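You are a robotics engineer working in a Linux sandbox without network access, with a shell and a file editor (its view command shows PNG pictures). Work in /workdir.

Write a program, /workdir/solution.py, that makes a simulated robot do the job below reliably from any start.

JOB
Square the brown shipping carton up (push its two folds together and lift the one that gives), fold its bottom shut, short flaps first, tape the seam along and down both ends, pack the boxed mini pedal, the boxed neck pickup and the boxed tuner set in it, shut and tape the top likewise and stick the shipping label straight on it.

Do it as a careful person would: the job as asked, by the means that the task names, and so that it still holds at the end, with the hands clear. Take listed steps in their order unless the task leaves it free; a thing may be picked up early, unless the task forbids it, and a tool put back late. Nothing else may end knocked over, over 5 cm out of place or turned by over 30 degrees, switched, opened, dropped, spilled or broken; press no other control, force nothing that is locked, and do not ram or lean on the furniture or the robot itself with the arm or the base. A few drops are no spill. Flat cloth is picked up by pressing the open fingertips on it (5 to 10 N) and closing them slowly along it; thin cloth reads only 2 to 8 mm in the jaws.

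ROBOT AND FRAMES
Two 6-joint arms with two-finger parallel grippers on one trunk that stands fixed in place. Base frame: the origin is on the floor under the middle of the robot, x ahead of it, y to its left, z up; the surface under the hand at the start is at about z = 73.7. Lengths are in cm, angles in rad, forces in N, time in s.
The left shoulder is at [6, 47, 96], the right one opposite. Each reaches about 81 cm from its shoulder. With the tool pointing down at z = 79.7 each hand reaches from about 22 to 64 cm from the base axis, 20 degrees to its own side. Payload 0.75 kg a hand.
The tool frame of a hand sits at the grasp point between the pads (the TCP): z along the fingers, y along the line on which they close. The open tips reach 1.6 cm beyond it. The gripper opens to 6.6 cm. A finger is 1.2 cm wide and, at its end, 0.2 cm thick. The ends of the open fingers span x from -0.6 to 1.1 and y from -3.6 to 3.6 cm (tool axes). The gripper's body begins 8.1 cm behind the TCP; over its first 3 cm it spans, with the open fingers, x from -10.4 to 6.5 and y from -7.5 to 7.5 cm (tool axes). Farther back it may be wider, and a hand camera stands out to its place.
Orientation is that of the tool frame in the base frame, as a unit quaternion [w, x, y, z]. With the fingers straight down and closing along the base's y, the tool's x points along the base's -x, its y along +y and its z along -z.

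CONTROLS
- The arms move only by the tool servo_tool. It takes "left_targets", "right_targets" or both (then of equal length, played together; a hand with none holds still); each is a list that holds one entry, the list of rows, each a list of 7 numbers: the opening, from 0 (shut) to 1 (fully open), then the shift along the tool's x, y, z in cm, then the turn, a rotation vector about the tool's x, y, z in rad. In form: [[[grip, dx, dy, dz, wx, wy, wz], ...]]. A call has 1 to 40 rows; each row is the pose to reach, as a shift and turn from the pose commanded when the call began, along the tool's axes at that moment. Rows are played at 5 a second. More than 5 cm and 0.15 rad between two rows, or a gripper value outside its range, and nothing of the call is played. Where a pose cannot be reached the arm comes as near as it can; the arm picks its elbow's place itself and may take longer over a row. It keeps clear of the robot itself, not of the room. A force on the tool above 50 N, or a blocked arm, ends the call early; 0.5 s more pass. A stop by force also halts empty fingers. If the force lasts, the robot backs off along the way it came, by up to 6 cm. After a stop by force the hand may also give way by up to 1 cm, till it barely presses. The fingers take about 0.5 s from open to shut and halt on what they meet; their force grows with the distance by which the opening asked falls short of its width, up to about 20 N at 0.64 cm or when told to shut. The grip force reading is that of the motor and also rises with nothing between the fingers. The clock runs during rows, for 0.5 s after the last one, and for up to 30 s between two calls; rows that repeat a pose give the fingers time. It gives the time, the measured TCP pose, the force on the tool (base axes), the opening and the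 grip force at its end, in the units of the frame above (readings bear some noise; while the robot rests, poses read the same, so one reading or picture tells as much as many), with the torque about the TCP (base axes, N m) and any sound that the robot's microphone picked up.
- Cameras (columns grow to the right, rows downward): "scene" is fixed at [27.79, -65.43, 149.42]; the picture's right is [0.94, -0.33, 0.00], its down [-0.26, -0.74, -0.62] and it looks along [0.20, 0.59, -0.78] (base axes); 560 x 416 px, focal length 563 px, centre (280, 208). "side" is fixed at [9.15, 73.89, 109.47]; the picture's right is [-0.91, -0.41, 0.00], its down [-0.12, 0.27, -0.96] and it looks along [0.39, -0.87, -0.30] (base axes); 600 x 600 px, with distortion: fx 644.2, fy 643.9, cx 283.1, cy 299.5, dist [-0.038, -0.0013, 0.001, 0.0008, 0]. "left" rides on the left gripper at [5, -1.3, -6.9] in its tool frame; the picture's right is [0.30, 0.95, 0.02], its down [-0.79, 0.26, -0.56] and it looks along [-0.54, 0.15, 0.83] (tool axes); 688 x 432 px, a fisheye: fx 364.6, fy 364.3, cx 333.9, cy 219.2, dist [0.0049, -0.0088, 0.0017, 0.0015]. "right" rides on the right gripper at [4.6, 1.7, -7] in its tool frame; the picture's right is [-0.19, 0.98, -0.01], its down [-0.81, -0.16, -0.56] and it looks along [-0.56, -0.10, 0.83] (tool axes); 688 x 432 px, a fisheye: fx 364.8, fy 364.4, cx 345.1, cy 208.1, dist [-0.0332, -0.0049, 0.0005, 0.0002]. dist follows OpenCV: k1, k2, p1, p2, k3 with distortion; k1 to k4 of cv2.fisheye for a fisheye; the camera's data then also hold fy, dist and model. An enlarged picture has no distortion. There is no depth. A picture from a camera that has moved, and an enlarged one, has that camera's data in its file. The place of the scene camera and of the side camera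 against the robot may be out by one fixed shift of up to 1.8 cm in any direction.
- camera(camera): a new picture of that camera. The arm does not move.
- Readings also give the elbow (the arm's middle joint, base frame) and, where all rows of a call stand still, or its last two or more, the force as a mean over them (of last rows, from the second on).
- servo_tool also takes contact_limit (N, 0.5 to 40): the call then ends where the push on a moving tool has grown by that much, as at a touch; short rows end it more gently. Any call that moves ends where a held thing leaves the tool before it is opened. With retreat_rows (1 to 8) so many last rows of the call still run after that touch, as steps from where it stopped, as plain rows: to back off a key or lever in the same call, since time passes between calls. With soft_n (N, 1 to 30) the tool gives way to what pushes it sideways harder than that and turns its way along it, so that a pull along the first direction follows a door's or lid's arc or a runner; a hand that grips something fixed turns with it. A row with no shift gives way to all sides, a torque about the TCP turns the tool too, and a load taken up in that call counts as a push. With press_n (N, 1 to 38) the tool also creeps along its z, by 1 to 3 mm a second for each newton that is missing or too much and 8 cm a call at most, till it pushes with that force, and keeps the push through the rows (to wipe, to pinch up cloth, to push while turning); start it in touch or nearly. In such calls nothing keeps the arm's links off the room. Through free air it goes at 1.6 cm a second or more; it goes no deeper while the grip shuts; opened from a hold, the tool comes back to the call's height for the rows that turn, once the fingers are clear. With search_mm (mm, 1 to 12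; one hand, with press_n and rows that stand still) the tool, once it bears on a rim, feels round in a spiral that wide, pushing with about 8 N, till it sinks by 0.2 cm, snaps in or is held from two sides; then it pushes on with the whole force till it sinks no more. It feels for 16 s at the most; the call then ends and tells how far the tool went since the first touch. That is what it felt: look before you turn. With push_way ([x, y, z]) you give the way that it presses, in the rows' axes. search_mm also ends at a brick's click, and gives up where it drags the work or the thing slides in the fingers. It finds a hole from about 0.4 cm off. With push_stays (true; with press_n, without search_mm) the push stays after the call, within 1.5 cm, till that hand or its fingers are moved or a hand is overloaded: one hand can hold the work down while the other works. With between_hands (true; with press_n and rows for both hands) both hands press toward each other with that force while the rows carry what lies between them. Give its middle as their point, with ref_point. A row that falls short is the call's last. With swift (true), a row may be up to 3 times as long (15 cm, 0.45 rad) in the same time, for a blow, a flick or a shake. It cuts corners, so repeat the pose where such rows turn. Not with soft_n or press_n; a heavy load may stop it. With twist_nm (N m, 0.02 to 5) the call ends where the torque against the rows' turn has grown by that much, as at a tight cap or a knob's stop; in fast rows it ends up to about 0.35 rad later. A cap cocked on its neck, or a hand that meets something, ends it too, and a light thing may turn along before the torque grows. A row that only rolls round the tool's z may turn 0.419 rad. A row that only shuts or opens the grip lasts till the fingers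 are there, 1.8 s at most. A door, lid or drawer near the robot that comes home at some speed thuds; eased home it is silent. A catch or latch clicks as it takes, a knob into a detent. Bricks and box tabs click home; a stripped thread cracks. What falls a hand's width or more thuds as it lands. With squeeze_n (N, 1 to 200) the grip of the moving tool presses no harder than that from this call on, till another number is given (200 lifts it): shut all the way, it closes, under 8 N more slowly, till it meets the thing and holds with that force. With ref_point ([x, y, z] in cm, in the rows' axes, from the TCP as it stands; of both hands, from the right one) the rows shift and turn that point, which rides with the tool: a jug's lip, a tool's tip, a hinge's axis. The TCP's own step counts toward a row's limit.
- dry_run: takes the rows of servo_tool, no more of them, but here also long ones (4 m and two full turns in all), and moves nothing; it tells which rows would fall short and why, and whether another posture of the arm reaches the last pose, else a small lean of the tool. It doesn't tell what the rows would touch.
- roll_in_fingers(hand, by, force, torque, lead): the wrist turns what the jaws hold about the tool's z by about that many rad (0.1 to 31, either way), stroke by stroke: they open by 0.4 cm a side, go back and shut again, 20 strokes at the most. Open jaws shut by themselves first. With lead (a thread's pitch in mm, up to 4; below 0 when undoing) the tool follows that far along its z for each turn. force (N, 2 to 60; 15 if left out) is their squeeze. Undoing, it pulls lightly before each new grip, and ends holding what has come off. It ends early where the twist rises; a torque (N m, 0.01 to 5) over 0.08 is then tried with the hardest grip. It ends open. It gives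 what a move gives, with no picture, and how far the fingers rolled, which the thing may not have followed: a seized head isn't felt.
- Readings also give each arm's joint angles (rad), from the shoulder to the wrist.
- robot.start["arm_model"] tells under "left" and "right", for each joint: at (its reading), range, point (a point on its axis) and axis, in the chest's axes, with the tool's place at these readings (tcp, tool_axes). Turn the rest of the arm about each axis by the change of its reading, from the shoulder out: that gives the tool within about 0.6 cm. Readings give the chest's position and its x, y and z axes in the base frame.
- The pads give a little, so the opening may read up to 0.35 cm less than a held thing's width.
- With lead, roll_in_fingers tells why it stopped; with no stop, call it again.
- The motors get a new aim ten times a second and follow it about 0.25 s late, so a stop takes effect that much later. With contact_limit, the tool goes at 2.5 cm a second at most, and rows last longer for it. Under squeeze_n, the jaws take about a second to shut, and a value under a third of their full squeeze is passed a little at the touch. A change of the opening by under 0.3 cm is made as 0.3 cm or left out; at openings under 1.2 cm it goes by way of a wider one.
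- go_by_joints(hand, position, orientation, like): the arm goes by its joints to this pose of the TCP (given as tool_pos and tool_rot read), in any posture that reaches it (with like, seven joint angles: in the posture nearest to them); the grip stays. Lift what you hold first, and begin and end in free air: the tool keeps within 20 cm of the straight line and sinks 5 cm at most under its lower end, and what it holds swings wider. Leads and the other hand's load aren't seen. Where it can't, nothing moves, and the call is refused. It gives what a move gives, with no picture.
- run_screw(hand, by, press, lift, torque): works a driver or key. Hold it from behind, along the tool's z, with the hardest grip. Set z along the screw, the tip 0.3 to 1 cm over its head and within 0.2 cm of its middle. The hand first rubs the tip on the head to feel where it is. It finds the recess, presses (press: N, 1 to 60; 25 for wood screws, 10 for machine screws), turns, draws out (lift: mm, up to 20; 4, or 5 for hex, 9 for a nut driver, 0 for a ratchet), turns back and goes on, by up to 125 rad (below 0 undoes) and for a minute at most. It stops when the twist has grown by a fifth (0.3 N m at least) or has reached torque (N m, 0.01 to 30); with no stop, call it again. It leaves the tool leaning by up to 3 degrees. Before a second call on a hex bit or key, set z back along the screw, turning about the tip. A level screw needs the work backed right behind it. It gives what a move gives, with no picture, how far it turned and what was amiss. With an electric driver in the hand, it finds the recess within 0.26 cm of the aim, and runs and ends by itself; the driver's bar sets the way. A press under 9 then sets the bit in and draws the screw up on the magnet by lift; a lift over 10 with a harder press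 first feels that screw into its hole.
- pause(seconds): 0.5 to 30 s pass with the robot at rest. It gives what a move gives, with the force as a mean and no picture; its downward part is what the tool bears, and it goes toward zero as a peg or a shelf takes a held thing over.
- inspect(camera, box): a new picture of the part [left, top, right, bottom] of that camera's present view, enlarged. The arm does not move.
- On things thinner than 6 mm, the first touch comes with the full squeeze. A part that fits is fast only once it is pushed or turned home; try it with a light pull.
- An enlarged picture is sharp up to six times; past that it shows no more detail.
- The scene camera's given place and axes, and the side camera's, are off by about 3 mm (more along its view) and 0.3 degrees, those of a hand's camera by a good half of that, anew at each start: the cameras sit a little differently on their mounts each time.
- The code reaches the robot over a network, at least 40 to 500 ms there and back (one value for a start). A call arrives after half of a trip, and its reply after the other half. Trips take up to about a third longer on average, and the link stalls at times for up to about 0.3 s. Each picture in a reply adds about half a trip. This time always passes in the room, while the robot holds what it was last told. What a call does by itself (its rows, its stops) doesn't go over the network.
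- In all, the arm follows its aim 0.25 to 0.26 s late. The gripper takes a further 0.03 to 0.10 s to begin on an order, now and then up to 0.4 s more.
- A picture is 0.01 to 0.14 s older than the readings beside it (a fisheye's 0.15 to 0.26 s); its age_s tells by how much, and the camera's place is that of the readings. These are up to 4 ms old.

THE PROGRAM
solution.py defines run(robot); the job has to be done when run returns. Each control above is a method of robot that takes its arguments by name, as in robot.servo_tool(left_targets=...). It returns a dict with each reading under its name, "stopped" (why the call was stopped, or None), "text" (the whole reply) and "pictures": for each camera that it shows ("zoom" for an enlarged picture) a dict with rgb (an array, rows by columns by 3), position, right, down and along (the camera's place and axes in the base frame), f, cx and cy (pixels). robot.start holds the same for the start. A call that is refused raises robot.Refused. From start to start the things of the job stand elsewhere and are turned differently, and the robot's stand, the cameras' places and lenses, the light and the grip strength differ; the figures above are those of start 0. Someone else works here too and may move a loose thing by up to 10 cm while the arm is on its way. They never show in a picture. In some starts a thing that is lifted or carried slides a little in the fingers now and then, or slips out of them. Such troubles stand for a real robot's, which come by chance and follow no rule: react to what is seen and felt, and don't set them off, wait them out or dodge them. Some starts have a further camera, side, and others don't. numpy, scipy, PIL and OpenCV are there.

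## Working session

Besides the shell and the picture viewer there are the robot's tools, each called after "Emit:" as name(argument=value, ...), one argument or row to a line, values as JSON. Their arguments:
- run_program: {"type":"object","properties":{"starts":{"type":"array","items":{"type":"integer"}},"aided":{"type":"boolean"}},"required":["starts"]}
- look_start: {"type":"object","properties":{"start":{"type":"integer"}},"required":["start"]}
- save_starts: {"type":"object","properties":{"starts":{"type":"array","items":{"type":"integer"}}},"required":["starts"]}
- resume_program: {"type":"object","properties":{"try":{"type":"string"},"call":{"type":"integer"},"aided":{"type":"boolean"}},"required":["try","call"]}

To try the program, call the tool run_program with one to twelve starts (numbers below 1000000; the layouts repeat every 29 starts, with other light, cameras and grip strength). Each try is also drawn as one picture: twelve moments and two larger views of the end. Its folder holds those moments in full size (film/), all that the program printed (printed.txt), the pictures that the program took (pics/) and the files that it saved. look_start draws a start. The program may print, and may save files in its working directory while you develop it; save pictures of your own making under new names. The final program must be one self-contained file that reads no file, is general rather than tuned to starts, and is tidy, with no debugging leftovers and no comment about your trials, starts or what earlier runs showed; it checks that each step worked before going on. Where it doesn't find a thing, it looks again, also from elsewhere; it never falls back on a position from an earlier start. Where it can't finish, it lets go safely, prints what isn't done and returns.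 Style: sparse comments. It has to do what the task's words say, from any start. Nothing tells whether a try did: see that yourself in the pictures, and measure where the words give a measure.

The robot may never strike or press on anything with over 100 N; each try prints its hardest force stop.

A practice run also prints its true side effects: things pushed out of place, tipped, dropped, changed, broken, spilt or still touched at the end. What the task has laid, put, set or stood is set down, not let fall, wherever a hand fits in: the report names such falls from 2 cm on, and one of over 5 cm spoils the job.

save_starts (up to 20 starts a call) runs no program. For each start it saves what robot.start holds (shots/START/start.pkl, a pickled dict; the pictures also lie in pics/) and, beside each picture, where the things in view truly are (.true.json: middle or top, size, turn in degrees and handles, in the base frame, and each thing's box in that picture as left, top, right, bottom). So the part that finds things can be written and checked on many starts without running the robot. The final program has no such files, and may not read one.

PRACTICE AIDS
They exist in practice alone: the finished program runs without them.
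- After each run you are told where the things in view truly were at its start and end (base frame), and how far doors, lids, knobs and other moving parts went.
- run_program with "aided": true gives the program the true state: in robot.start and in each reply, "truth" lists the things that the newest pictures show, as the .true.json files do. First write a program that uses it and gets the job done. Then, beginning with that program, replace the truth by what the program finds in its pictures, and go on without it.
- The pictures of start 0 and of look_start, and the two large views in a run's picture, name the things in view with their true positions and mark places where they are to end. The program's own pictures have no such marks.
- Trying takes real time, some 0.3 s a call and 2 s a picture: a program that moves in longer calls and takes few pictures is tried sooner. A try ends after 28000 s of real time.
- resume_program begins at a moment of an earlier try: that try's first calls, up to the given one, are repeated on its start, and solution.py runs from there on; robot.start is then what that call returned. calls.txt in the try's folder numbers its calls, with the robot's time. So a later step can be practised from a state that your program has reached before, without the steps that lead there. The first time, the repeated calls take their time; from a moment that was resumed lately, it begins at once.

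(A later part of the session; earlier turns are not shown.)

```bash
cd /workdir && cat src/a_math.py src/b_robot.py
```

```text
"""Erects, tapes, packs, seals and labels a shipping carton. Lengths in cm, angles in rad, forces in N."""
from collections import namedtuple
from copy import copy
from itertools import product

import cv2
import numpy as np
from scipy.ndimage import map_coordinates
from scipy.optimize import least_squares, minimize
from scipy.spatial.transform import Rotation

PI = np.pi
rad = np.radians


def vec(*values):
    return np.array(values, float)


def norm(v):
    return np.linalg.norm(v, axis=-1)


def unit(v):
    return v / (norm(v)[..., None] + 1e-12)


def wrap(angle, period=2 * PI):
    return (angle + period / 2) % period - period / 2


def rot(w):
    return Rotation.from_rotvec(w).as_matrix()


def rotvec(R):
    return Rotation.from_matrix(R).as_rotvec()


def Rx(a):
    c, s = np.cos(a), np.sin(a)
    return np.array([[1, 0, 0], [0, c, -s], [0, s, c]])


def Ry(a):
    c, s = np.cos(a), np.sin(a)
    return np.array([[c, 0, s], [0, 1, 0], [-s, 0, c]])


def Rz(a):
    c, s = np.cos(a), np.sin(a)
    return np.array([[c, -s, 0], [s, c, 0], [0, 0, 1]])


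X, Y, UP = np.eye(3)
DOWN = np.diag([-1.0, 1.0, -1.0])
TIP, PAD = vec(0, 0, 1.6), vec(0.25, 0, 1.6)
NO_PUSH = np.zeros(3)


class Failed(Exception):
    """A step could not be done."""


class Frame(namedtuple("Frame", "p R")):
    def at(self, *local):
        return self.p + self.R @ vec(*local)

    def world(self, points):
        return self.p + points @ self.R.T

    def local(self, points):
        return (points - self.p) @ self.R

    def then(self, other):
        return Frame(self.world(other.p), self.R @ other.R)

    def relative(self, other):
        return Frame(self.local(other.p), self.R.T @ other.R)

    @property
    def yaw(self):
        return np.arctan2(self.R[1, 0], self.R[0, 0])


def pointing(azimuth, tilt, roll=0.0):
    """A tool that points down, raised by tilt toward the azimuth and rolled about its fingers."""
    return Rz(azimuth) @ Ry(-tilt) @ DOWN @ Rz(roll)


# ---------------------------------------------------------------- arms

class Goal(namedtuple("Goal", "p R grip push", defaults=(None,) * 4)):
    """A tool pose, an opening and a force to exert; what is left out stays as it is."""

    @property
    def frame(self):
        return Frame(self.p, self.R)

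    def shifted(self, by):
        return self._replace(p=self.p + by)

    def above(self, height):
        return self._replace(p=vec(*self.p[:2], max(self.p[2], height)), push=NO_PUSH)


def tip_at(p, R, grip=None, push=NO_PUSH, tip=TIP):
    return Goal(p - R @ tip, R, grip, push)


def gaze(target, azimuth, tilt, distance):
    """A goal from which the hand's camera sees the target past the open fingers."""
    R = pointing(azimuth, tilt - 0.35)
    return Goal(target - R @ (vec(4.8, 0, -7) + distance * Ry(-0.35) @ UP), R, 1.0, NO_PUSH)


class Arm:
    """Kinematics of one arm, with its calibration and a model of its soft joints."""

    LOW = vec(-3.054, -1.815, 0.035, -3.054, -1.832, -3.054) + 0.02
    HIGH = vec(3.054, 1.221, 3.106, 3.054, 2.199, 3.054) - 0.02
    UPPER, FORE, HAND = vec(5.955, 0, 30), 30.0, 20.0
    FLANGE = Ry(PI / 2)
    FRICTION = vec(1.7, 11.0, 7.5, 4.0, 4.0, 3.0) * 1e-3
    COMPLIANCE = vec(16.0, 4.2, 3.8, 8.5, 6.0, 80.0) * 1e-5
    SAG = np.array([[0, 0, 0], [49.7, 33.2, -2.5], [0, 29.6, 14.7], [0, 0, 33], [0, 0, 16], [0, 0, 0]]) * 1e-5

    def __init__(self, name):
        self.name = name
        self.side = 1 if name == "left" else -1
        self.shoulder = vec(6, 47 * self.side, 96)
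        self.offset, self.shift, self.mount = np.zeros(6), np.zeros(3), np.zeros(6)
        self.way, self.bias = np.zeros(6), np.zeros(6)
        self.grip, self.push, self.white = 1.0, NO_PUSH, None
        self.unload()

    def unload(self):
        self.weight, self.balance, self.contact, self.load, self.origin = 0.0, np.zeros(3), TIP, np.zeros((0, 3)), None

    def links(self, q):
        """Joint axes, a point on each axis, and the tool pose of the uncalibrated arm."""
        upper = Rz(q[0]) @ Ry(q[1])
        fore = upper @ Ry(q[2] - PI / 2)
        rolled = fore @ Rx(q[3])
        hand = rolled @ Ry(q[4])
        elbow = self.shoulder + upper @ self.UPPER
        wrist = elbow + self.FORE * fore[:, 0]
        axes = np.array([UP, upper[:, 1], upper[:, 1], fore[:, 0], rolled[:, 1], hand[:, 0]])
        points = np.array([self.shoulder, self.shoulder, elbow, wrist, wrist, wrist])
        return axes, points, wrist + self.HAND * hand[:, 0], hand @ Rx(q[5]) @ self.FLANGE

    def pose(self, q):
        p, R = self.links(q)[2:]
        return p + self.shift, R

    def solve(self, p, R, bend=1):
        """Joint angles for a true tool pose; bend is the sign of the wrist's pitch joint."""
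        w = p - self.shift - self.HAND * R[:, 2] - self.shoulder
        upper, crank = norm(self.UPPER), np.arctan2(self.UPPER[0], self.UPPER[2])
        d = min(norm(w), upper + self.FORE - 0.1)
        q1 = np.arctan2(w[1], w[0])
        q2 = np.arctan2(norm(w[:2]), w[2]) - crank - np.arccos((upper**2 + d**2 - self.FORE**2) / (2 * upper * d))
        q3 = PI + crank - np.arccos((upper**2 + self.FORE**2 - d**2) / (2 * upper * self.FORE))
        W = (Rz(q1) @ Ry(q2 + q3 - PI / 2)).T @ R @ self.FLANGE.T
        return vec(q1, q2, q3, np.arctan2(bend * W[1, 0], -bend * W[2, 0]),
                   bend * np.arccos(np.clip(W[0, 0], -1, 1)), np.arctan2(bend * W[0, 1], bend * W[0, 2]))

    def limited(self, q):
        return np.clip(q, self.LOW + self.offset, self.HIGH + self.offset)

    def shortfall(self, p, R, bend=1):
        got_p, got_R = self.pose(self.limited(self.solve(p, R, bend)))
        return norm(got_p - p) + self.HAND * norm(rotvec(got_R.T @ R))

    def ease(self, goal, rise=0.0):
        """How far the joints stay from their ends and from a straight wrist, at a goal and above it."""
        places = goal.p + np.linspace(0, rise, 4)[:, None] * UP
        q = np.array([self.solve(p, goal.R) for p in places])
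        slack = (59.5 - norm(places - self.HAND * goal.R[:, 2] - self.shoulder)) / 10
        return min((q - self.LOW).min(), (self.HIGH - q).min(), q[:, 4].min() - 0.1, slack.min())

    def bearing(self, p):
        return np.arctan2(*(p - self.shoulder)[1::-1])

    def upright(self, p):
        """The most upright tool whose tips reach a point with ease."""
        tools = [pointing(self.bearing(p), tilt) for tilt in np.arange(0, 1.3, 0.02)]
        return next((R for R in tools if norm(p - 21.6 * R[:, 2] - self.shoulder) < 57), tools[-1])

    def read(self, reply):
        mirror = vec(-self.side, 1, 1, -self.side, 1, -self.side)
        self.reading = np.delete(reply[self.name + "_joint angles"], 2) * mirror
        self.force = vec(*reply[self.name + "_contact_force"])
        self.gap = reply[self.name + "_finger_gap"]

    def adopt(self):
        """Takes the place where the arm stands as its aim, as the controller does after a stop."""
        self.sent = self.links(self.reading)[2:]
        self.q = self.reading + self.offset
        self.way, self.push = np.zeros(6), np.zeros(3)

    def command(self, q, push):
        """The pose to send so that the joints, despite sag and friction, come to q and push as asked."""
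        self.way = np.clip(self.way + (q - self.q) / 0.002, -1, 1)
        self.q, self.push = q, push
        axes, points, p, R = self.links(q)
        levers = np.diff([points[1], points[2], points[3], p], axis=0)
        sag = (self.SAG * (axes @ np.cross(levers, UP).T)).sum(1)
        torque = (np.cross(axes, p + R @ self.contact - points) @ push
                  + np.cross(axes, p + R @ self.balance - points) @ UP * self.weight)
        aim = q - self.offset + self.bias + sag + self.FRICTION * self.way + self.COMPLIANCE * torque
        return self.links(np.clip(aim, self.LOW, self.HIGH))[2:]

    @property
    def bend(self):
        return 1 if self.q[4] >= 0 else -1

    @property
    def aim(self):
        return Goal(*self.pose(self.q), self.grip, self.push)

    @property
    def now(self):
        return Goal(*self.pose(self.reading + self.offset))

    @property
    def tip(self):
        return self.now.p + self.now.R @ TIP

    @property
    def lag(self):
        return self.aim.p - self.now.p

    def between(self, a, b, u, swing):
        """Joint angles a fraction u of the way from goal a to goal b."""
        if swing:
            qa, qb = self.solve(a.p, a.R, self.bend), self.solve(b.p, b.R, self.bend)
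            R = self.pose(qa + u * (qb - qa))[1]
        else:
            R = a.R @ rot(u * rotvec(a.R.T @ b.R))
        return self.limited(self.solve(a.p + u * (b.p - a.p), R, self.bend))

    def stride(self, qs):
        """The largest step of a joint path, as a share of what one row may do."""
        poses = [self.pose(q) for q in qs]
        turns = [norm(rotvec(a[1].T @ b[1])) for a, b in zip(poses, poses[1:])]
        return max(max(turns) / 0.125, np.abs(np.diff(qs, axis=0)).max() / 0.2)


class Body:
    """Moves both arms in the calibrated frame and takes pictures."""

    def __init__(self, robot):
        self.robot = robot
        self.left, self.right = self.arms = Arm("left"), Arm("right")
        self.scene_error = np.zeros(6)
        self.heard = ""
        self.note(robot.start)
        for arm in self.arms:
            arm.adopt()

    def note(self, reply):
        for arm in self.arms:
            arm.read(reply)
        self.heard += " ".join(line for line in reply.get("text", "").split("\n") if line.startswith("heard"))
        return not reply.get("stopped") and "out of reach" not in reply.get("text", "")

    def jump(self, arm, q):
        """Goes by the joints, through free air; this also puts the record of the arm's aim right."""
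        before = arm.q
        p, R = arm.command(q, np.zeros(3))
        x, y, z, w = Rotation.from_matrix(R).as_quat()
        like = np.insert((q - arm.offset) * vec(-arm.side, 1, 1, -arm.side, 1, -arm.side), 2, 0)
        try:
            done = self.note(self.robot.go_by_joints(hand=arm.name, position=p.tolist(),
                                                     orientation=vec(w, x, y, z).tolist(), like=like.tolist()))
        except self.robot.Refused:
            arm.q = before
            return False
        arm.sent = p, R
        if not done:
            arm.adopt()
        return done

    def sweep(self, arm, q):
        """Turns the joints evenly to q, which can take the wrist through its straight position."""
        steps = 2 + int(np.abs(q - arm.q).max() / 0.07)
        self.play({arm: [(step, arm.grip, NO_PUSH) for step in np.linspace(arm.q, q, steps)]})
        if np.abs(arm.reading + arm.offset - q).max() > 0.4 and not self.jump(arm, q):
            arm.adopt()
            raise Failed(f"the {arm.name} wrist would not turn")

    def play(self, paths, hold=0, **options):
        """Plays equally long lists of (joint angles, grip, push), one for each moving arm."""
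        rows = {arm: [(*arm.sent, arm.grip)] for arm in paths}
        for steps in zip(*paths.values()):
            ends = {arm: (rows[arm][-1], arm.command(q, push), grip) for arm, (q, grip, push) in zip(paths, steps)}
            parts = 1 + int(max(max(norm(b[0] - a[0]) / 4.9, norm(rotvec(a[1].T @ b[1])) / 0.148)
                                for a, b, _ in ends.values()))
            for arm, (a, b, grip) in ends.items():
                rows[arm] += [(a[0] + u * (b[0] - a[0]), a[1] @ rot(u * rotvec(a[1].T @ b[1])), grip)
                              for u in np.arange(1, parts + 1) / parts]
        rows = {arm: r[1:] + r[-1:] * hold for arm, r in rows.items()}
        for first in range(0, max(map(len, rows.values())), 40):
            targets = {}
            for arm, r in rows.items():
                p0, R0 = arm.sent
                chunk = r[first:first + 40]
                targets[arm.name + "_targets"] = [[np.r_[grip, (p - p0) @ R0, rotvec(R0.T @ R)].tolist()
                                                   for p, R, grip in chunk]]
                arm.sent, arm.grip = chunk[-1][:2], chunk[-1][2]
            reply = self.robot.servo_tool(**targets, **options)
            if not self.note(reply):
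                self.recover(rows)
                if "left the tool" in (reply["stopped"] or ""):
                    for arm in self.arms:
                        arm.unload()
                    raise Failed("a thing slipped out of the fingers")
                return False
        return True

    def recover(self, stopped):
        """A stop makes the controller drop both arms' aims; an arm that was only pressing presses on."""
        pressing = {arm: [(arm.q, arm.grip, arm.push)] for arm in self.arms if arm not in stopped and arm.push.any()}
        for arm in self.arms:
            arm.adopt()
            self.jump(arm, arm.q)
        if pressing:
            self.play(pressing)

    def move(self, routes, speed=15.0, swing=False, hold=0, **options):
        """Leads each arm through its goals in straight lines. With swing, the wrist turns by its joints."""
        routes = {arm: [r] if isinstance(r, Goal) else r for arm, r in routes.items()}
        here = {arm: arm.aim for arm in routes}
        paths = {arm: [] for arm in routes}
        for k in range(max(map(len, routes.values()))):
            there = {arm: Goal(*(old if new is None else new for old, new in zip(here[arm], r[min(k, len(r) - 1)])))
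                     for arm, r in routes.items()}
            n = 1 + int(max(max(norm(there[a].p - here[a].p) * 5 / speed, norm(there[a].push - here[a].push) / 3)
                            for a in routes) - 1e-6)
            for _ in range(3):
                us = np.linspace(0, 1, n + 1)
                qs = {a: [a.between(here[a], there[a], u, swing) for u in us] for a in routes}
                excess = max(a.stride(qs[a]) for a in routes)
                if excess <= 1:
                    break
                n = min(int(n * excess) + 1, 80)
            for a in routes:
                paths[a] += [(q, there[a].grip, here[a].push + u * (there[a].push - here[a].push))
                             for q, u in zip(qs[a][1:], us[1:])]
            here = there
        return self.play(paths, hold, **options)

    def look(self, camera, box=None):
        """A calibrated picture from the scene camera or from an arm's camera."""
        name = getattr(camera, "name", camera)
        reply = self.robot.camera(camera=name) if box is None else self.robot.inspect(camera=name, box=box)
        view = View(reply["pictures"][name if box is None else "zoom"], None if camera == "scene" else camera)
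        view.place(self.scene_error)
        return view
```

```bash
cd /workdir && cat src/c_view.py src/e_bench.py
```

```text
# ---------------------------------------------------------------- pictures and calibration

class View:
    """One picture with the place and the lens of its camera."""

    TINTS = {"orange": (23, 12, 0.55), "red": (0, 16, 0.5), "blue": (218, 25, 0.2), "green": (120, 34, 0.14)}

    def __init__(self, picture, arm):
        self.rgb, self.arm, self.maps = picture["rgb"], arm, {}
        u, _, vt = np.linalg.svd(np.array([picture["right"], picture["down"], picture["along"]], float).T)
        self.told = np.array(picture["position"], float), u @ vt
        self.focal = vec(picture["f"], picture.get("fy", picture["f"]))
        self.centre = vec(picture["cx"], picture["cy"]) - 0.5
        self.fisheye = np.array(picture["dist"], float) if picture.get("model") == "fisheye" else None
        if arm:
            self.reading, self.gap = arm.reading.copy(), arm.gap

    def place(self, scene_error):
        p, R = self.told
        error = scene_error
        if self.arm:
            told_p, told_R = self.arm.links(self.reading)[2:]
            true_p, true_R = self.arm.pose(self.reading + self.arm.offset)
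            p, R, error = true_p + true_R @ told_R.T @ (p - told_p), true_R @ told_R.T @ R, self.arm.mount
        self.p, self.R = p + R @ error[:3], R @ rot(error[3:])

    def stretch(self, angle):
        k, a2 = self.fisheye, angle * angle
        return 1 + a2 * (k[0] + a2 * (k[1] + a2 * (k[2] + a2 * k[3])))

    def project(self, points):
        d = (points - self.p) @ self.R
        if self.fisheye is None:
            scale = 1 / np.maximum(d[..., 2], 1e-3)
        else:
            r = np.hypot(d[..., 0], d[..., 1]) + 1e-9
            angle = np.minimum(np.arctan2(r, d[..., 2]), 1.5)
            scale = angle * self.stretch(angle) / r
        return d[..., :2] * scale[..., None] * self.focal + self.centre

    def rays(self, pixels):
        xy = (pixels - self.centre) / self.focal
        r = norm(xy) + 1e-9
        angle = np.arctan(r)
        if self.fisheye is not None:
            for _ in range(10):
                angle = r / self.stretch(angle)
        return np.concatenate([xy * (np.sin(angle) / r)[..., None], np.cos(angle)[..., None]], -1) @ self.R.T

    def shows(self, points):
        """Which points lie in the picture and are not behind the camera's own fingers."""
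        pixels, (height, width) = self.project(points), self.rgb.shape[:2]
        inside = (pixels > 3).all(-1) & (pixels < [width - 4, height - 4]).all(-1)
        if not self.arm:
            return inside
        tool = Frame(*self.arm.pose(self.reading + self.arm.offset))
        eye, way, face = tool.local(self.p), (points - self.p) @ tool.R, vec(1, 0, -0.37)
        share = (-1.2 - eye @ face) / np.minimum(way @ face, -1e-6)
        y, z = eye[1] + share * way[..., 1], eye[2] + share * way[..., 2]
        return inside & (norm(pixels - self.centre) < 340) & ((share > 1) | (z > 1.9) | (abs(y) < self.gap / 2 - 0.7))

    def sample(self, points, image=None):
        """The picture's values at a grid of points in the room, and which of them it shows."""
        pixels = self.project(points).astype(np.float32)
        return cv2.remap(self.rgb if image is None else image, pixels, None, cv2.INTER_LINEAR), self.shows(points)

    def balanced(self):
        return cv2.GaussianBlur(np.float32(self.rgb / self.arm.white), (0, 0), 0.7)

    def only(self, tint):
        """A copy that shows just the filled outlines of what has that colour."""
        hue, saturation, value = cv2.split(cv2.cvtColor(self.balanced(), cv2.COLOR_RGB2HSV))
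        middle, spread, least = self.TINTS[tint]
        mask = (abs(wrap(hue - middle, 360)) < spread) & (saturation > least) & (value > 0.09)
        mask = cv2.morphologyEx(np.uint8(mask), cv2.MORPH_OPEN, np.ones((3, 3)))
        view = copy(self)
        view.rgb, view.maps = np.full_like(self.rgb, 100), {}
        for blob in cv2.findContours(cv2.morphologyEx(mask, cv2.MORPH_CLOSE, np.ones((9, 9))),
                                     cv2.RETR_EXTERNAL, cv2.CHAIN_APPROX_SIMPLE)[0]:
            cv2.fillConvexPoly(view.rgb, cv2.convexHull(blob), (200, 200, 200))
        return view

    def edges(self, octave):
        """For twelve directions, how much more edge there is than round about, in an octave of the pyramid."""
        if not self.maps:
            image = cv2.GaussianBlur(np.log(self.rgb + np.float32(14)), (0, 0), 0.8)
            image = 2.5 * image - 1.5 * image.mean(2, keepdims=True)
            gx, gy = cv2.Sobel(image, -1, 1, 0) / 8, cv2.Sobel(image, -1, 0, 1) / 8
            cos, sin = (gx * gx - gy * gy).mean(2), 2 * (gx * gy).mean(2)
            size, across = np.hypot(cos, sin)**0.5, np.arctan2(sin, cos) / 2
            rows, columns = np.indices(size.shape, np.float32)
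            beside = [cv2.remap(size, columns + s * np.cos(across), rows + s * np.sin(across), cv2.INTER_LINEAR)
                      for s in (1, -1)]
            crest = np.nonzero(size >= np.maximum(*beside))
            strength, ridges = 1 / (1 + (0.03 / (size[crest] + 1e-6))**2), []
            for direction in np.linspace(0, PI, 13):
                layer = np.zeros_like(size)
                layer[crest] = strength * np.exp(-(wrap(across[crest] + PI / 2 - direction, PI) / 0.28)**2)
                for k in range(5):
                    ridge = cv2.GaussianBlur(layer, (0, 0), 1.1) - cv2.blur(layer, (13, 13))
                    ridges.append(np.int8(np.clip(360 * 2**k * ridge, -20, 100)))
                    layer = cv2.pyrDown(layer)
            self.maps = {k: np.dstack(ridges[k::5]) for k in range(5)}
        return self.maps[octave]


def white_point(views):
    pixels = np.concatenate([view.rgb[::3, ::3].reshape(-1, 3) for view in views])
    return pixels[pixels.min(1) >= np.percentile(pixels.min(1), 99.7)].mean(0)


def level_grid(xs, ys, z):
    x, y = np.meshgrid(xs, ys, indexing="ij")
    return np.stack([x, y, np.full_like(x, z)], -1)


def features(view, z):
    """The clearest marks on the bench as a picture shows it from above: their places and their codes."""
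    sift, found = cv2.SIFT_create(1800, contrastThreshold=0.015), []
    for y in range(-56, 70, 28):
        grid = level_grid(np.arange(18, 85, 0.1), np.arange(y - 16, y + 16, 0.1), z)
        grey, shown = view.sample(grid, cv2.cvtColor(view.rgb, cv2.COLOR_RGB2GRAY))
        keys, codes = sift.detectAndCompute(grey, np.uint8(shown & (abs(grid[..., 1] - y) < 14)))
        found += [(key.response, grid[0, 0] + 0.1 * vec(*key.pt[::-1], 0), codes[k]) for k, key in enumerate(keys)]
    found = sorted(found, key=lambda mark: -mark[0])[:1800]
    return np.reshape([mark[1] for mark in found], (-1, 3)), np.array([mark[2] for mark in found])


def matched_rays(views, z):
    """Pairs of rays from different pictures to the same feature of the bench."""
    found, pairs = [], []
    for view in views:
        places, codes = features(view, z)
        found.append((places, codes, unit(places - view.p) @ view.R))
    for i, (places_i, codes_i, rays_i) in enumerate(found):
        for j, (places_j, codes_j, rays_j) in enumerate(found[:i]):
            if min(len(places_i), len(places_j)) < 10 or norm(views[i].p - views[j].p) < 4:
                continue
            good = [a for a, b in cv2.BFMatcher().knnMatch(codes_i, codes_j, 2)
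                    if a.distance < 0.72 * b.distance and norm(places_i[a.queryIdx] - places_j[a.trainIdx]) < 12]
            if len(good) > 5:
                pairs += [(i, j, rays_i[m.queryIdx], rays_j[m.trainIdx]) for m in good[::1 + len(good) // 80]]
    return pairs


def calibrate(body, views, z):
    """Bundle adjustment for the joints' offsets and the cameras' true places; gives the share of rays that meet."""
    pairs = matched_rays(views, z)
    if len(pairs) < 200:
        return 0.0
    first, second, rays_a, rays_b = map(np.array, zip(*pairs))
    arm_spread = [0.012, 0.008, 0.008, 0.05, 0.04, 0.04] + [0.8] * 3 + [0.12] * 3 + [0.002] * 3
    spread = np.r_[arm_spread * 2, [1.0] * 3, [0.004] * 3, ([0.04] * 3 + [0.002] * 3) * len(views)]

    def cameras(x):
        for arm, e in zip(body.arms, x[:30].reshape(2, 15)):
            arm.q = arm.q + e[:6] - arm.offset
            arm.offset, arm.shift, arm.mount = e[:6], e[6:9], e[9:]
        body.scene_error = x[30:36]
        for view, e in zip(views, x[36:].reshape(-1, 6)):
            view.place(body.scene_error)
            if view.arm:
                view.p, view.R = view.p + e[:3], rot(e[3:]) @ view.R
        return np.array([v.p for v in views]), np.array([v.R for v in views])

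    def misses(a, b, base):
        return (np.cross(a, b) * base).sum(1) / np.hypot(norm(np.cross(a, base)), norm(np.cross(b, base))) / 0.002

    def tool_errors():
        usual = [arm.solve(vec(40, 12 * arm.side, 85), DOWN) for arm in body.arms]
        return sum(arm.pose(q)[0] - arm.links(q - arm.offset)[2] for arm, q in zip(body.arms, usual)) / 0.2

    x, index = np.zeros(len(spread)), np.arange(len(first))[:, None]
    for turn in range(18):
        ps, Rs = cameras(x)
        anchor = tool_errors()
        chain, anchor_slope = np.eye(6 * len(views), len(x), 36), np.zeros((3, len(x)))
        chain[np.repeat([v.arm is None for v in views], 6)] = 0
        for k in range(36):
            moved_p, moved_R = cameras(x + 1e-5 * np.eye(len(x))[k])
            chain[:, k] = np.c_[moved_p - ps, rotvec(moved_R @ Rs.transpose(0, 2, 1))].ravel() / 1e-5
            anchor_slope[:, k] = (tool_errors() - anchor) / 1e-5
        a, b = np.einsum("nij,nj->ni", Rs[first], rays_a), np.einsum("nij,nj->ni", Rs[second], rays_b)
        base = ps[first] - ps[second]
        miss, slope = misses(a, b, base), np.zeros((len(a), len(views), 6))
        for k, e in enumerate(1e-5 * np.eye(3)):
            shifted = misses(a, b, base + e) - miss
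            slope[index, np.c_[first, second], k] = np.c_[shifted, -shifted]
            slope[index, np.c_[first, second], k + 3] = np.c_[misses(a + np.cross(e, a), b, base) - miss,
                                                              misses(a, b + np.cross(e, b), base) - miss]
        slope = slope.reshape(len(a), -1) @ chain / 1e-5
        weight = (1 + (miss / max(1.5, 30 * 0.7**turn))**2)**-2
        x = x - np.linalg.solve((slope.T * weight) @ slope + anchor_slope.T @ anchor_slope + np.diag(spread**-2.0),
                                slope.T @ (weight * miss) + anchor_slope.T @ anchor + x / spread**2)
    cameras(x)
    return np.mean(np.abs(miss) < 1.5)


# ---------------------------------------------------------------- the bench

def outline(x0, x1, y0, y1, step=1.0):
    return np.concatenate([np.linspace(a, b, int(norm(b - a) / step) + 2) for a, b in ring(rectangle(x0, x1, y0, y1))])


GUN_OUTLINE = np.concatenate([outline(-15.4, -2, -3, -0.5), outline(-2, 9, -5, 6.3), outline(9, 15.4, -6.3, 0)])
FEEDER_OUTLINE = outline(-5, 8.5, -6, 6)
HAND = np.concatenate([outline(x0, x1, -y, y, 2.5) + z * UP for x0, x1, y, z in (
    (-0.6, 1.1, 3.6, 1.6), (-1.8, 2, 4.6, -1.6), (-3, 3, 5.6, -4.9), (4, 6.2, 2.5, -7.4), (4, 6.2, 2.5, -9.4),
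    (-2, 2, 7.5, -7.7), (-12.2, 0, 2.3, -9.7), (-12.2, 3, 2.3, -14), (-3, 3, 3, -20))])


def gaps_to(frame, size, points):
    """The distances, seen from above, between a box and some points."""
    return norm(np.maximum(np.abs(frame.local(points)[..., :2]) - size[:2] / 2, 0))


def hand_room(goal, blocks):
    """The least distance between the hand and some blocks, each a frame on the bench and a size."""
    points = goal.frame.world(HAND)
    return min((np.abs(frame.local(points)) - size * (0.5, 0.5, 1)).max(1).min() for frame, size in blocks)


class Bench:
    """Finds the things by looking, and leads the hands over them."""

    SURVEY = [((28, 16, 110), 0, 0), ((40, 16, 106), -1.3, 0), ((46, 30, 104), -1.7, -0.05), ((38, 34, 94), -1.5, 0.7),
              ((30, 34, 108), -0.8, 0.15), ((26, 46, 108), 0, 0.1), ((36, 26, 104), 0.9, -0.1), ((42, 15, 100), 0, -0.1)]

    def __init__(self, robot):
        self.body = Body(robot)
        self.left, self.right = self.arms = self.body.arms
        self.move, self.look = self.body.move, self.body.look
        self.table = 74.0
        self.boxes, self.sizes, self.lookouts = {}, {}, {}
        self.carton, self.posture, self.skew, self.flaps = None, None, 0.0, OPEN
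        self.gun = self.label = self.edge = self.clutter = None

    @property
    def rim(self):
        return self.posture.rim

    def spot(self, xy, yaw=0.0, height=0.0):
        return Frame(vec(*xy[:2], self.table + height), Rz(yaw))

    def between(self, a, b, u):
        return self.spot(a.p + u * (b.p - a.p), a.yaw + u * wrap(b.yaw - a.yaw))

    def both(self, goal):
        return {arm: goal(arm.side) for arm in self.arms}

    def follow(self, steps, speed, **options):
        return self.move({arm: [step[arm] for step in steps] for arm in steps[0]}, speed, **options)

    def safe_height(self, arm, tool):
        """How high the tool has to be for the hand and its load to clear what stands under them."""
        points = tool.world(np.r_[HAND, arm.load])
        ground = np.full(len(points), FEEDER[2] + 2)
        if self.posture:
            corners = self.posture.shape(level(np.zeros(4)), self.skew, self.flaps).lines[:, 0]
            low, high, local = corners.min(0) - 2.5, corners.max(0) + 2.5, self.carton.local(points)
            ground[((local > low) & (local < high))[:, :2].all(1)] = high[2]
        return tool.p[2] + (self.table + ground - points[:, 2]).max()

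    def travel(self, goals, hold=0):
        """Takes each arm up as far as needed, across and down to its goal."""
        for _ in range(2):
            heights = {arm: max(self.safe_height(arm, Frame(*arm.pose(arm.between(arm.aim, goal, u, True))))
                                for u in np.linspace(0, 1, 13)) for arm, goal in goals.items()}
            low = {arm: arm.aim.above(heights[arm]) for arm in goals if arm.aim.p[2] < heights[arm] - 0.3}
            routes = {arm: [goal.above(heights[arm]), goal] for arm, goal in goals.items()}
            if (not low or self.move(low)) and self.move(routes, 20.0, swing=True, hold=hold):
                return
        raise Failed("an arm was held up on its way")

    def glance(self, goals):
        self.travel({arm: goal.above(self.safe_height(arm, goal.frame)) for arm, goal in goals.items()}, hold=2)
        return [self.look(arm) for arm in goals]

    def look_round(self, arms, shift=(0, 0, 0)):
        return [view for p, azimuth, tilt in self.SURVEY for view in self.glance(
            {arm: Goal(vec(1, arm.side, 1) * np.add(p, shift), pointing(arm.side * azimuth, tilt), 1.0) for arm in arms})]

    def look_at(self, arm, target, turns, distance):
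        """Pictures of a point from the arm's own side, turned aside by each of the angles."""
        tilt = 0.3 + np.clip(0.035 * (norm(target - arm.shoulder) - 56), 0, 0.7)
        return [view for turn in turns
                for view in self.glance({arm: gaze(target, arm.bearing(target) + turn, tilt, distance)})]

    def survey(self):
        """Calibrates the arms and finds everything."""
        for arm in self.arms:
            self.body.jump(arm, arm.solve(arm.aim.p + UP, DOWN))
        views = []
        for shift in ((0, 0, 0), (4, 6, 3), (-3, -3, -4)):
            views += self.look_round(self.arms, shift) + [self.look("scene")]
            if calibrate(self.body, views, self.table + 2) > 0.3 and self.take_stock(views[-17:-1]):
                return
        raise Failed("not all things of the job were found")

    def take_stock(self, views):
        left, right = own = [[view for view in views if view.arm is arm] for arm in self.arms]
        self.left.white, self.right.white = map(white_point, own)
        boxes = {name: find_box(left, name, self.table, 1) for name in BOXES}
        flat = find(views, FLAT_SHAPE, self.spot((42, -6)), 19, 0.6, 1)
        label = find(left, FEEDER_SHAPE, self.spot((56, 20), 0, FEEDER[2]), 19, 0.9, 1)
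        gun = find_gun(right, self.table, 1)
        found = [flat, label, gun, *boxes.values()]
        if min(sighting.support for sighting in found) < 0.17:
            return False
        self.carton, self.label, self.gun = flat.frame, label.frame, gun.frame
        for name, box in boxes.items():
            self.boxes[name], self.sizes[name] = box.frame, box.details
        heights = [0, FEEDER[2] + 0.05, 3.05] + [size[2] / 2 for size in self.sizes.values()]
        self.table = np.median([sighting.frame.p[2] - height for sighting, height in zip(found, heights)])
        self.edge = find(views, EDGE_SHAPE, self.spot((23, 0)), 12, 0.3).frame
        self.clutter = clutter(left, self.table)
        for frame, size in [(self.spot(self.carton.at(0, -8.5, 0), self.carton.yaw), vec(27, 41))] + [
                (self.boxes[name], self.sizes[name]) for name in BOXES]:
            self.clutter = self.clutter[gaps_to(frame, size, self.clutter) > 1.8]
        return True

    def search(self, what, arm, target, finder):
        """Looks where a thing was last seen, then from farther off, then all round."""
        for look in (lambda: self.look_at(arm, target, (0,), 28), lambda: self.look_at(arm, target, (-0.5, 0.4), 38),
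                     lambda: self.look_round([arm])):
            sighting = finder(look())
            if sighting.support > 0.25:
                return sighting
        raise Failed(f"the {what} was not found")

    def confirm(self, what, arm, hover, shape, frame):
        """Goes close to a thing and checks from there that it has not been moved; gives its frame."""
        self.travel({arm: hover}, hold=2)
        sighting = track([self.look(arm)], shape, frame)
        if sighting.support < 0.21:
            raise Failed(f"the {what} is not where it was")
        return sighting.frame

    def track_shut_carton(self, views):
        shape = carton_shape(self.rim, self.skew, SHUT)
        sighting = best(track(views, shape, self.carton, (0.8, 0.4, 0.2, 0.1)[first:]) for first in (0, 1))
        if sighting.support > 0.1:
            self.carton = self.spot(sighting.frame.p, sighting.frame.yaw)

    def see_box(self, name):
        _, self.boxes[name], self.sizes[name] = self.search(
            name, self.left, self.boxes[name].p, lambda views: find_box(views, name, self.table))

    def see_gun(self):
        self.gun = self.search("tape gun", self.right, self.gun.world(HANDLE),
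                               lambda views: find_gun(views, self.table)).frame

    def see_label(self):
        self.label = self.search("label", self.left, self.label.p,
                                 lambda views: find(views, FEEDER_SHAPE, self.label, 12, 0.6)).frame

    def see_flat(self):
        for azimuth, tilt, distance in ((1.2, 0.45, 32), (0.6, 0.3, 40), (1.5, 0.7, 44)):
            views = self.glance(self.both(lambda s: gaze(self.carton.at(0, 10 * s - 8.5, 0), -s * azimuth, tilt, distance)))
            sighting = find(views, FLAT_SHAPE, self.carton, 12, 0.6)
            if sighting.support > 0.15:
                self.carton = self.spot(sighting.frame.p, sighting.frame.yaw)
                return self.carton
        raise Failed("the flat carton was not found")

    def see_carton(self, *states, arms=None):
        """Tells which state the erected carton is in, each a posture, flap angles and a rough yaw; gives the pictures."""
        views = []
        for stations, reach in ((((0.9, 0.55, 46), (1.35, 0.85, 50)), 12), (((1.6, 0.6, 46), (0.5, 0.3, 40)), 24)):
            target = self.carton.at(0, 0, 8)
            for azimuth, tilt, distance in stations:
                views += self.glance({arm: gaze(target, -arm.side * azimuth, tilt, distance) for arm in arms or self.arms})
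            sighting = best(find_carton(views, posture, flaps, self.spot(target, yaw), reach)
                            for posture, flaps, yaw in states)
            if sighting.support > 0.13:
                _, self.carton, (self.posture, self.skew, self.flaps) = sighting
                self.lookouts = {view.arm: (view.arm.aim, self.carton_support(view)) for view in views}
                return views
        raise Failed("the carton was not found")

    def carton_support(self, view):
        return support([view], self.posture.shape(self.carton, self.skew, self.flaps), 0.3)

    def carton_unmoved(self, arm):
        """Looks again from where the carton was last seen."""
        goal, before = self.lookouts[arm]
        return self.carton_support(*self.glance({arm: goal})) > 0.6 * before

    def see_held(self, what, arm, views, shape, held, play):
        """Where a thing sits in the hand; play is how much it can twist between the pads."""
        sighting = find_held(views, shape, arm.now.frame, held, play)
        if sighting.support < 0.22:
            raise Failed(f"the {what} was not seen in the hand")
        return sighting.frame
```

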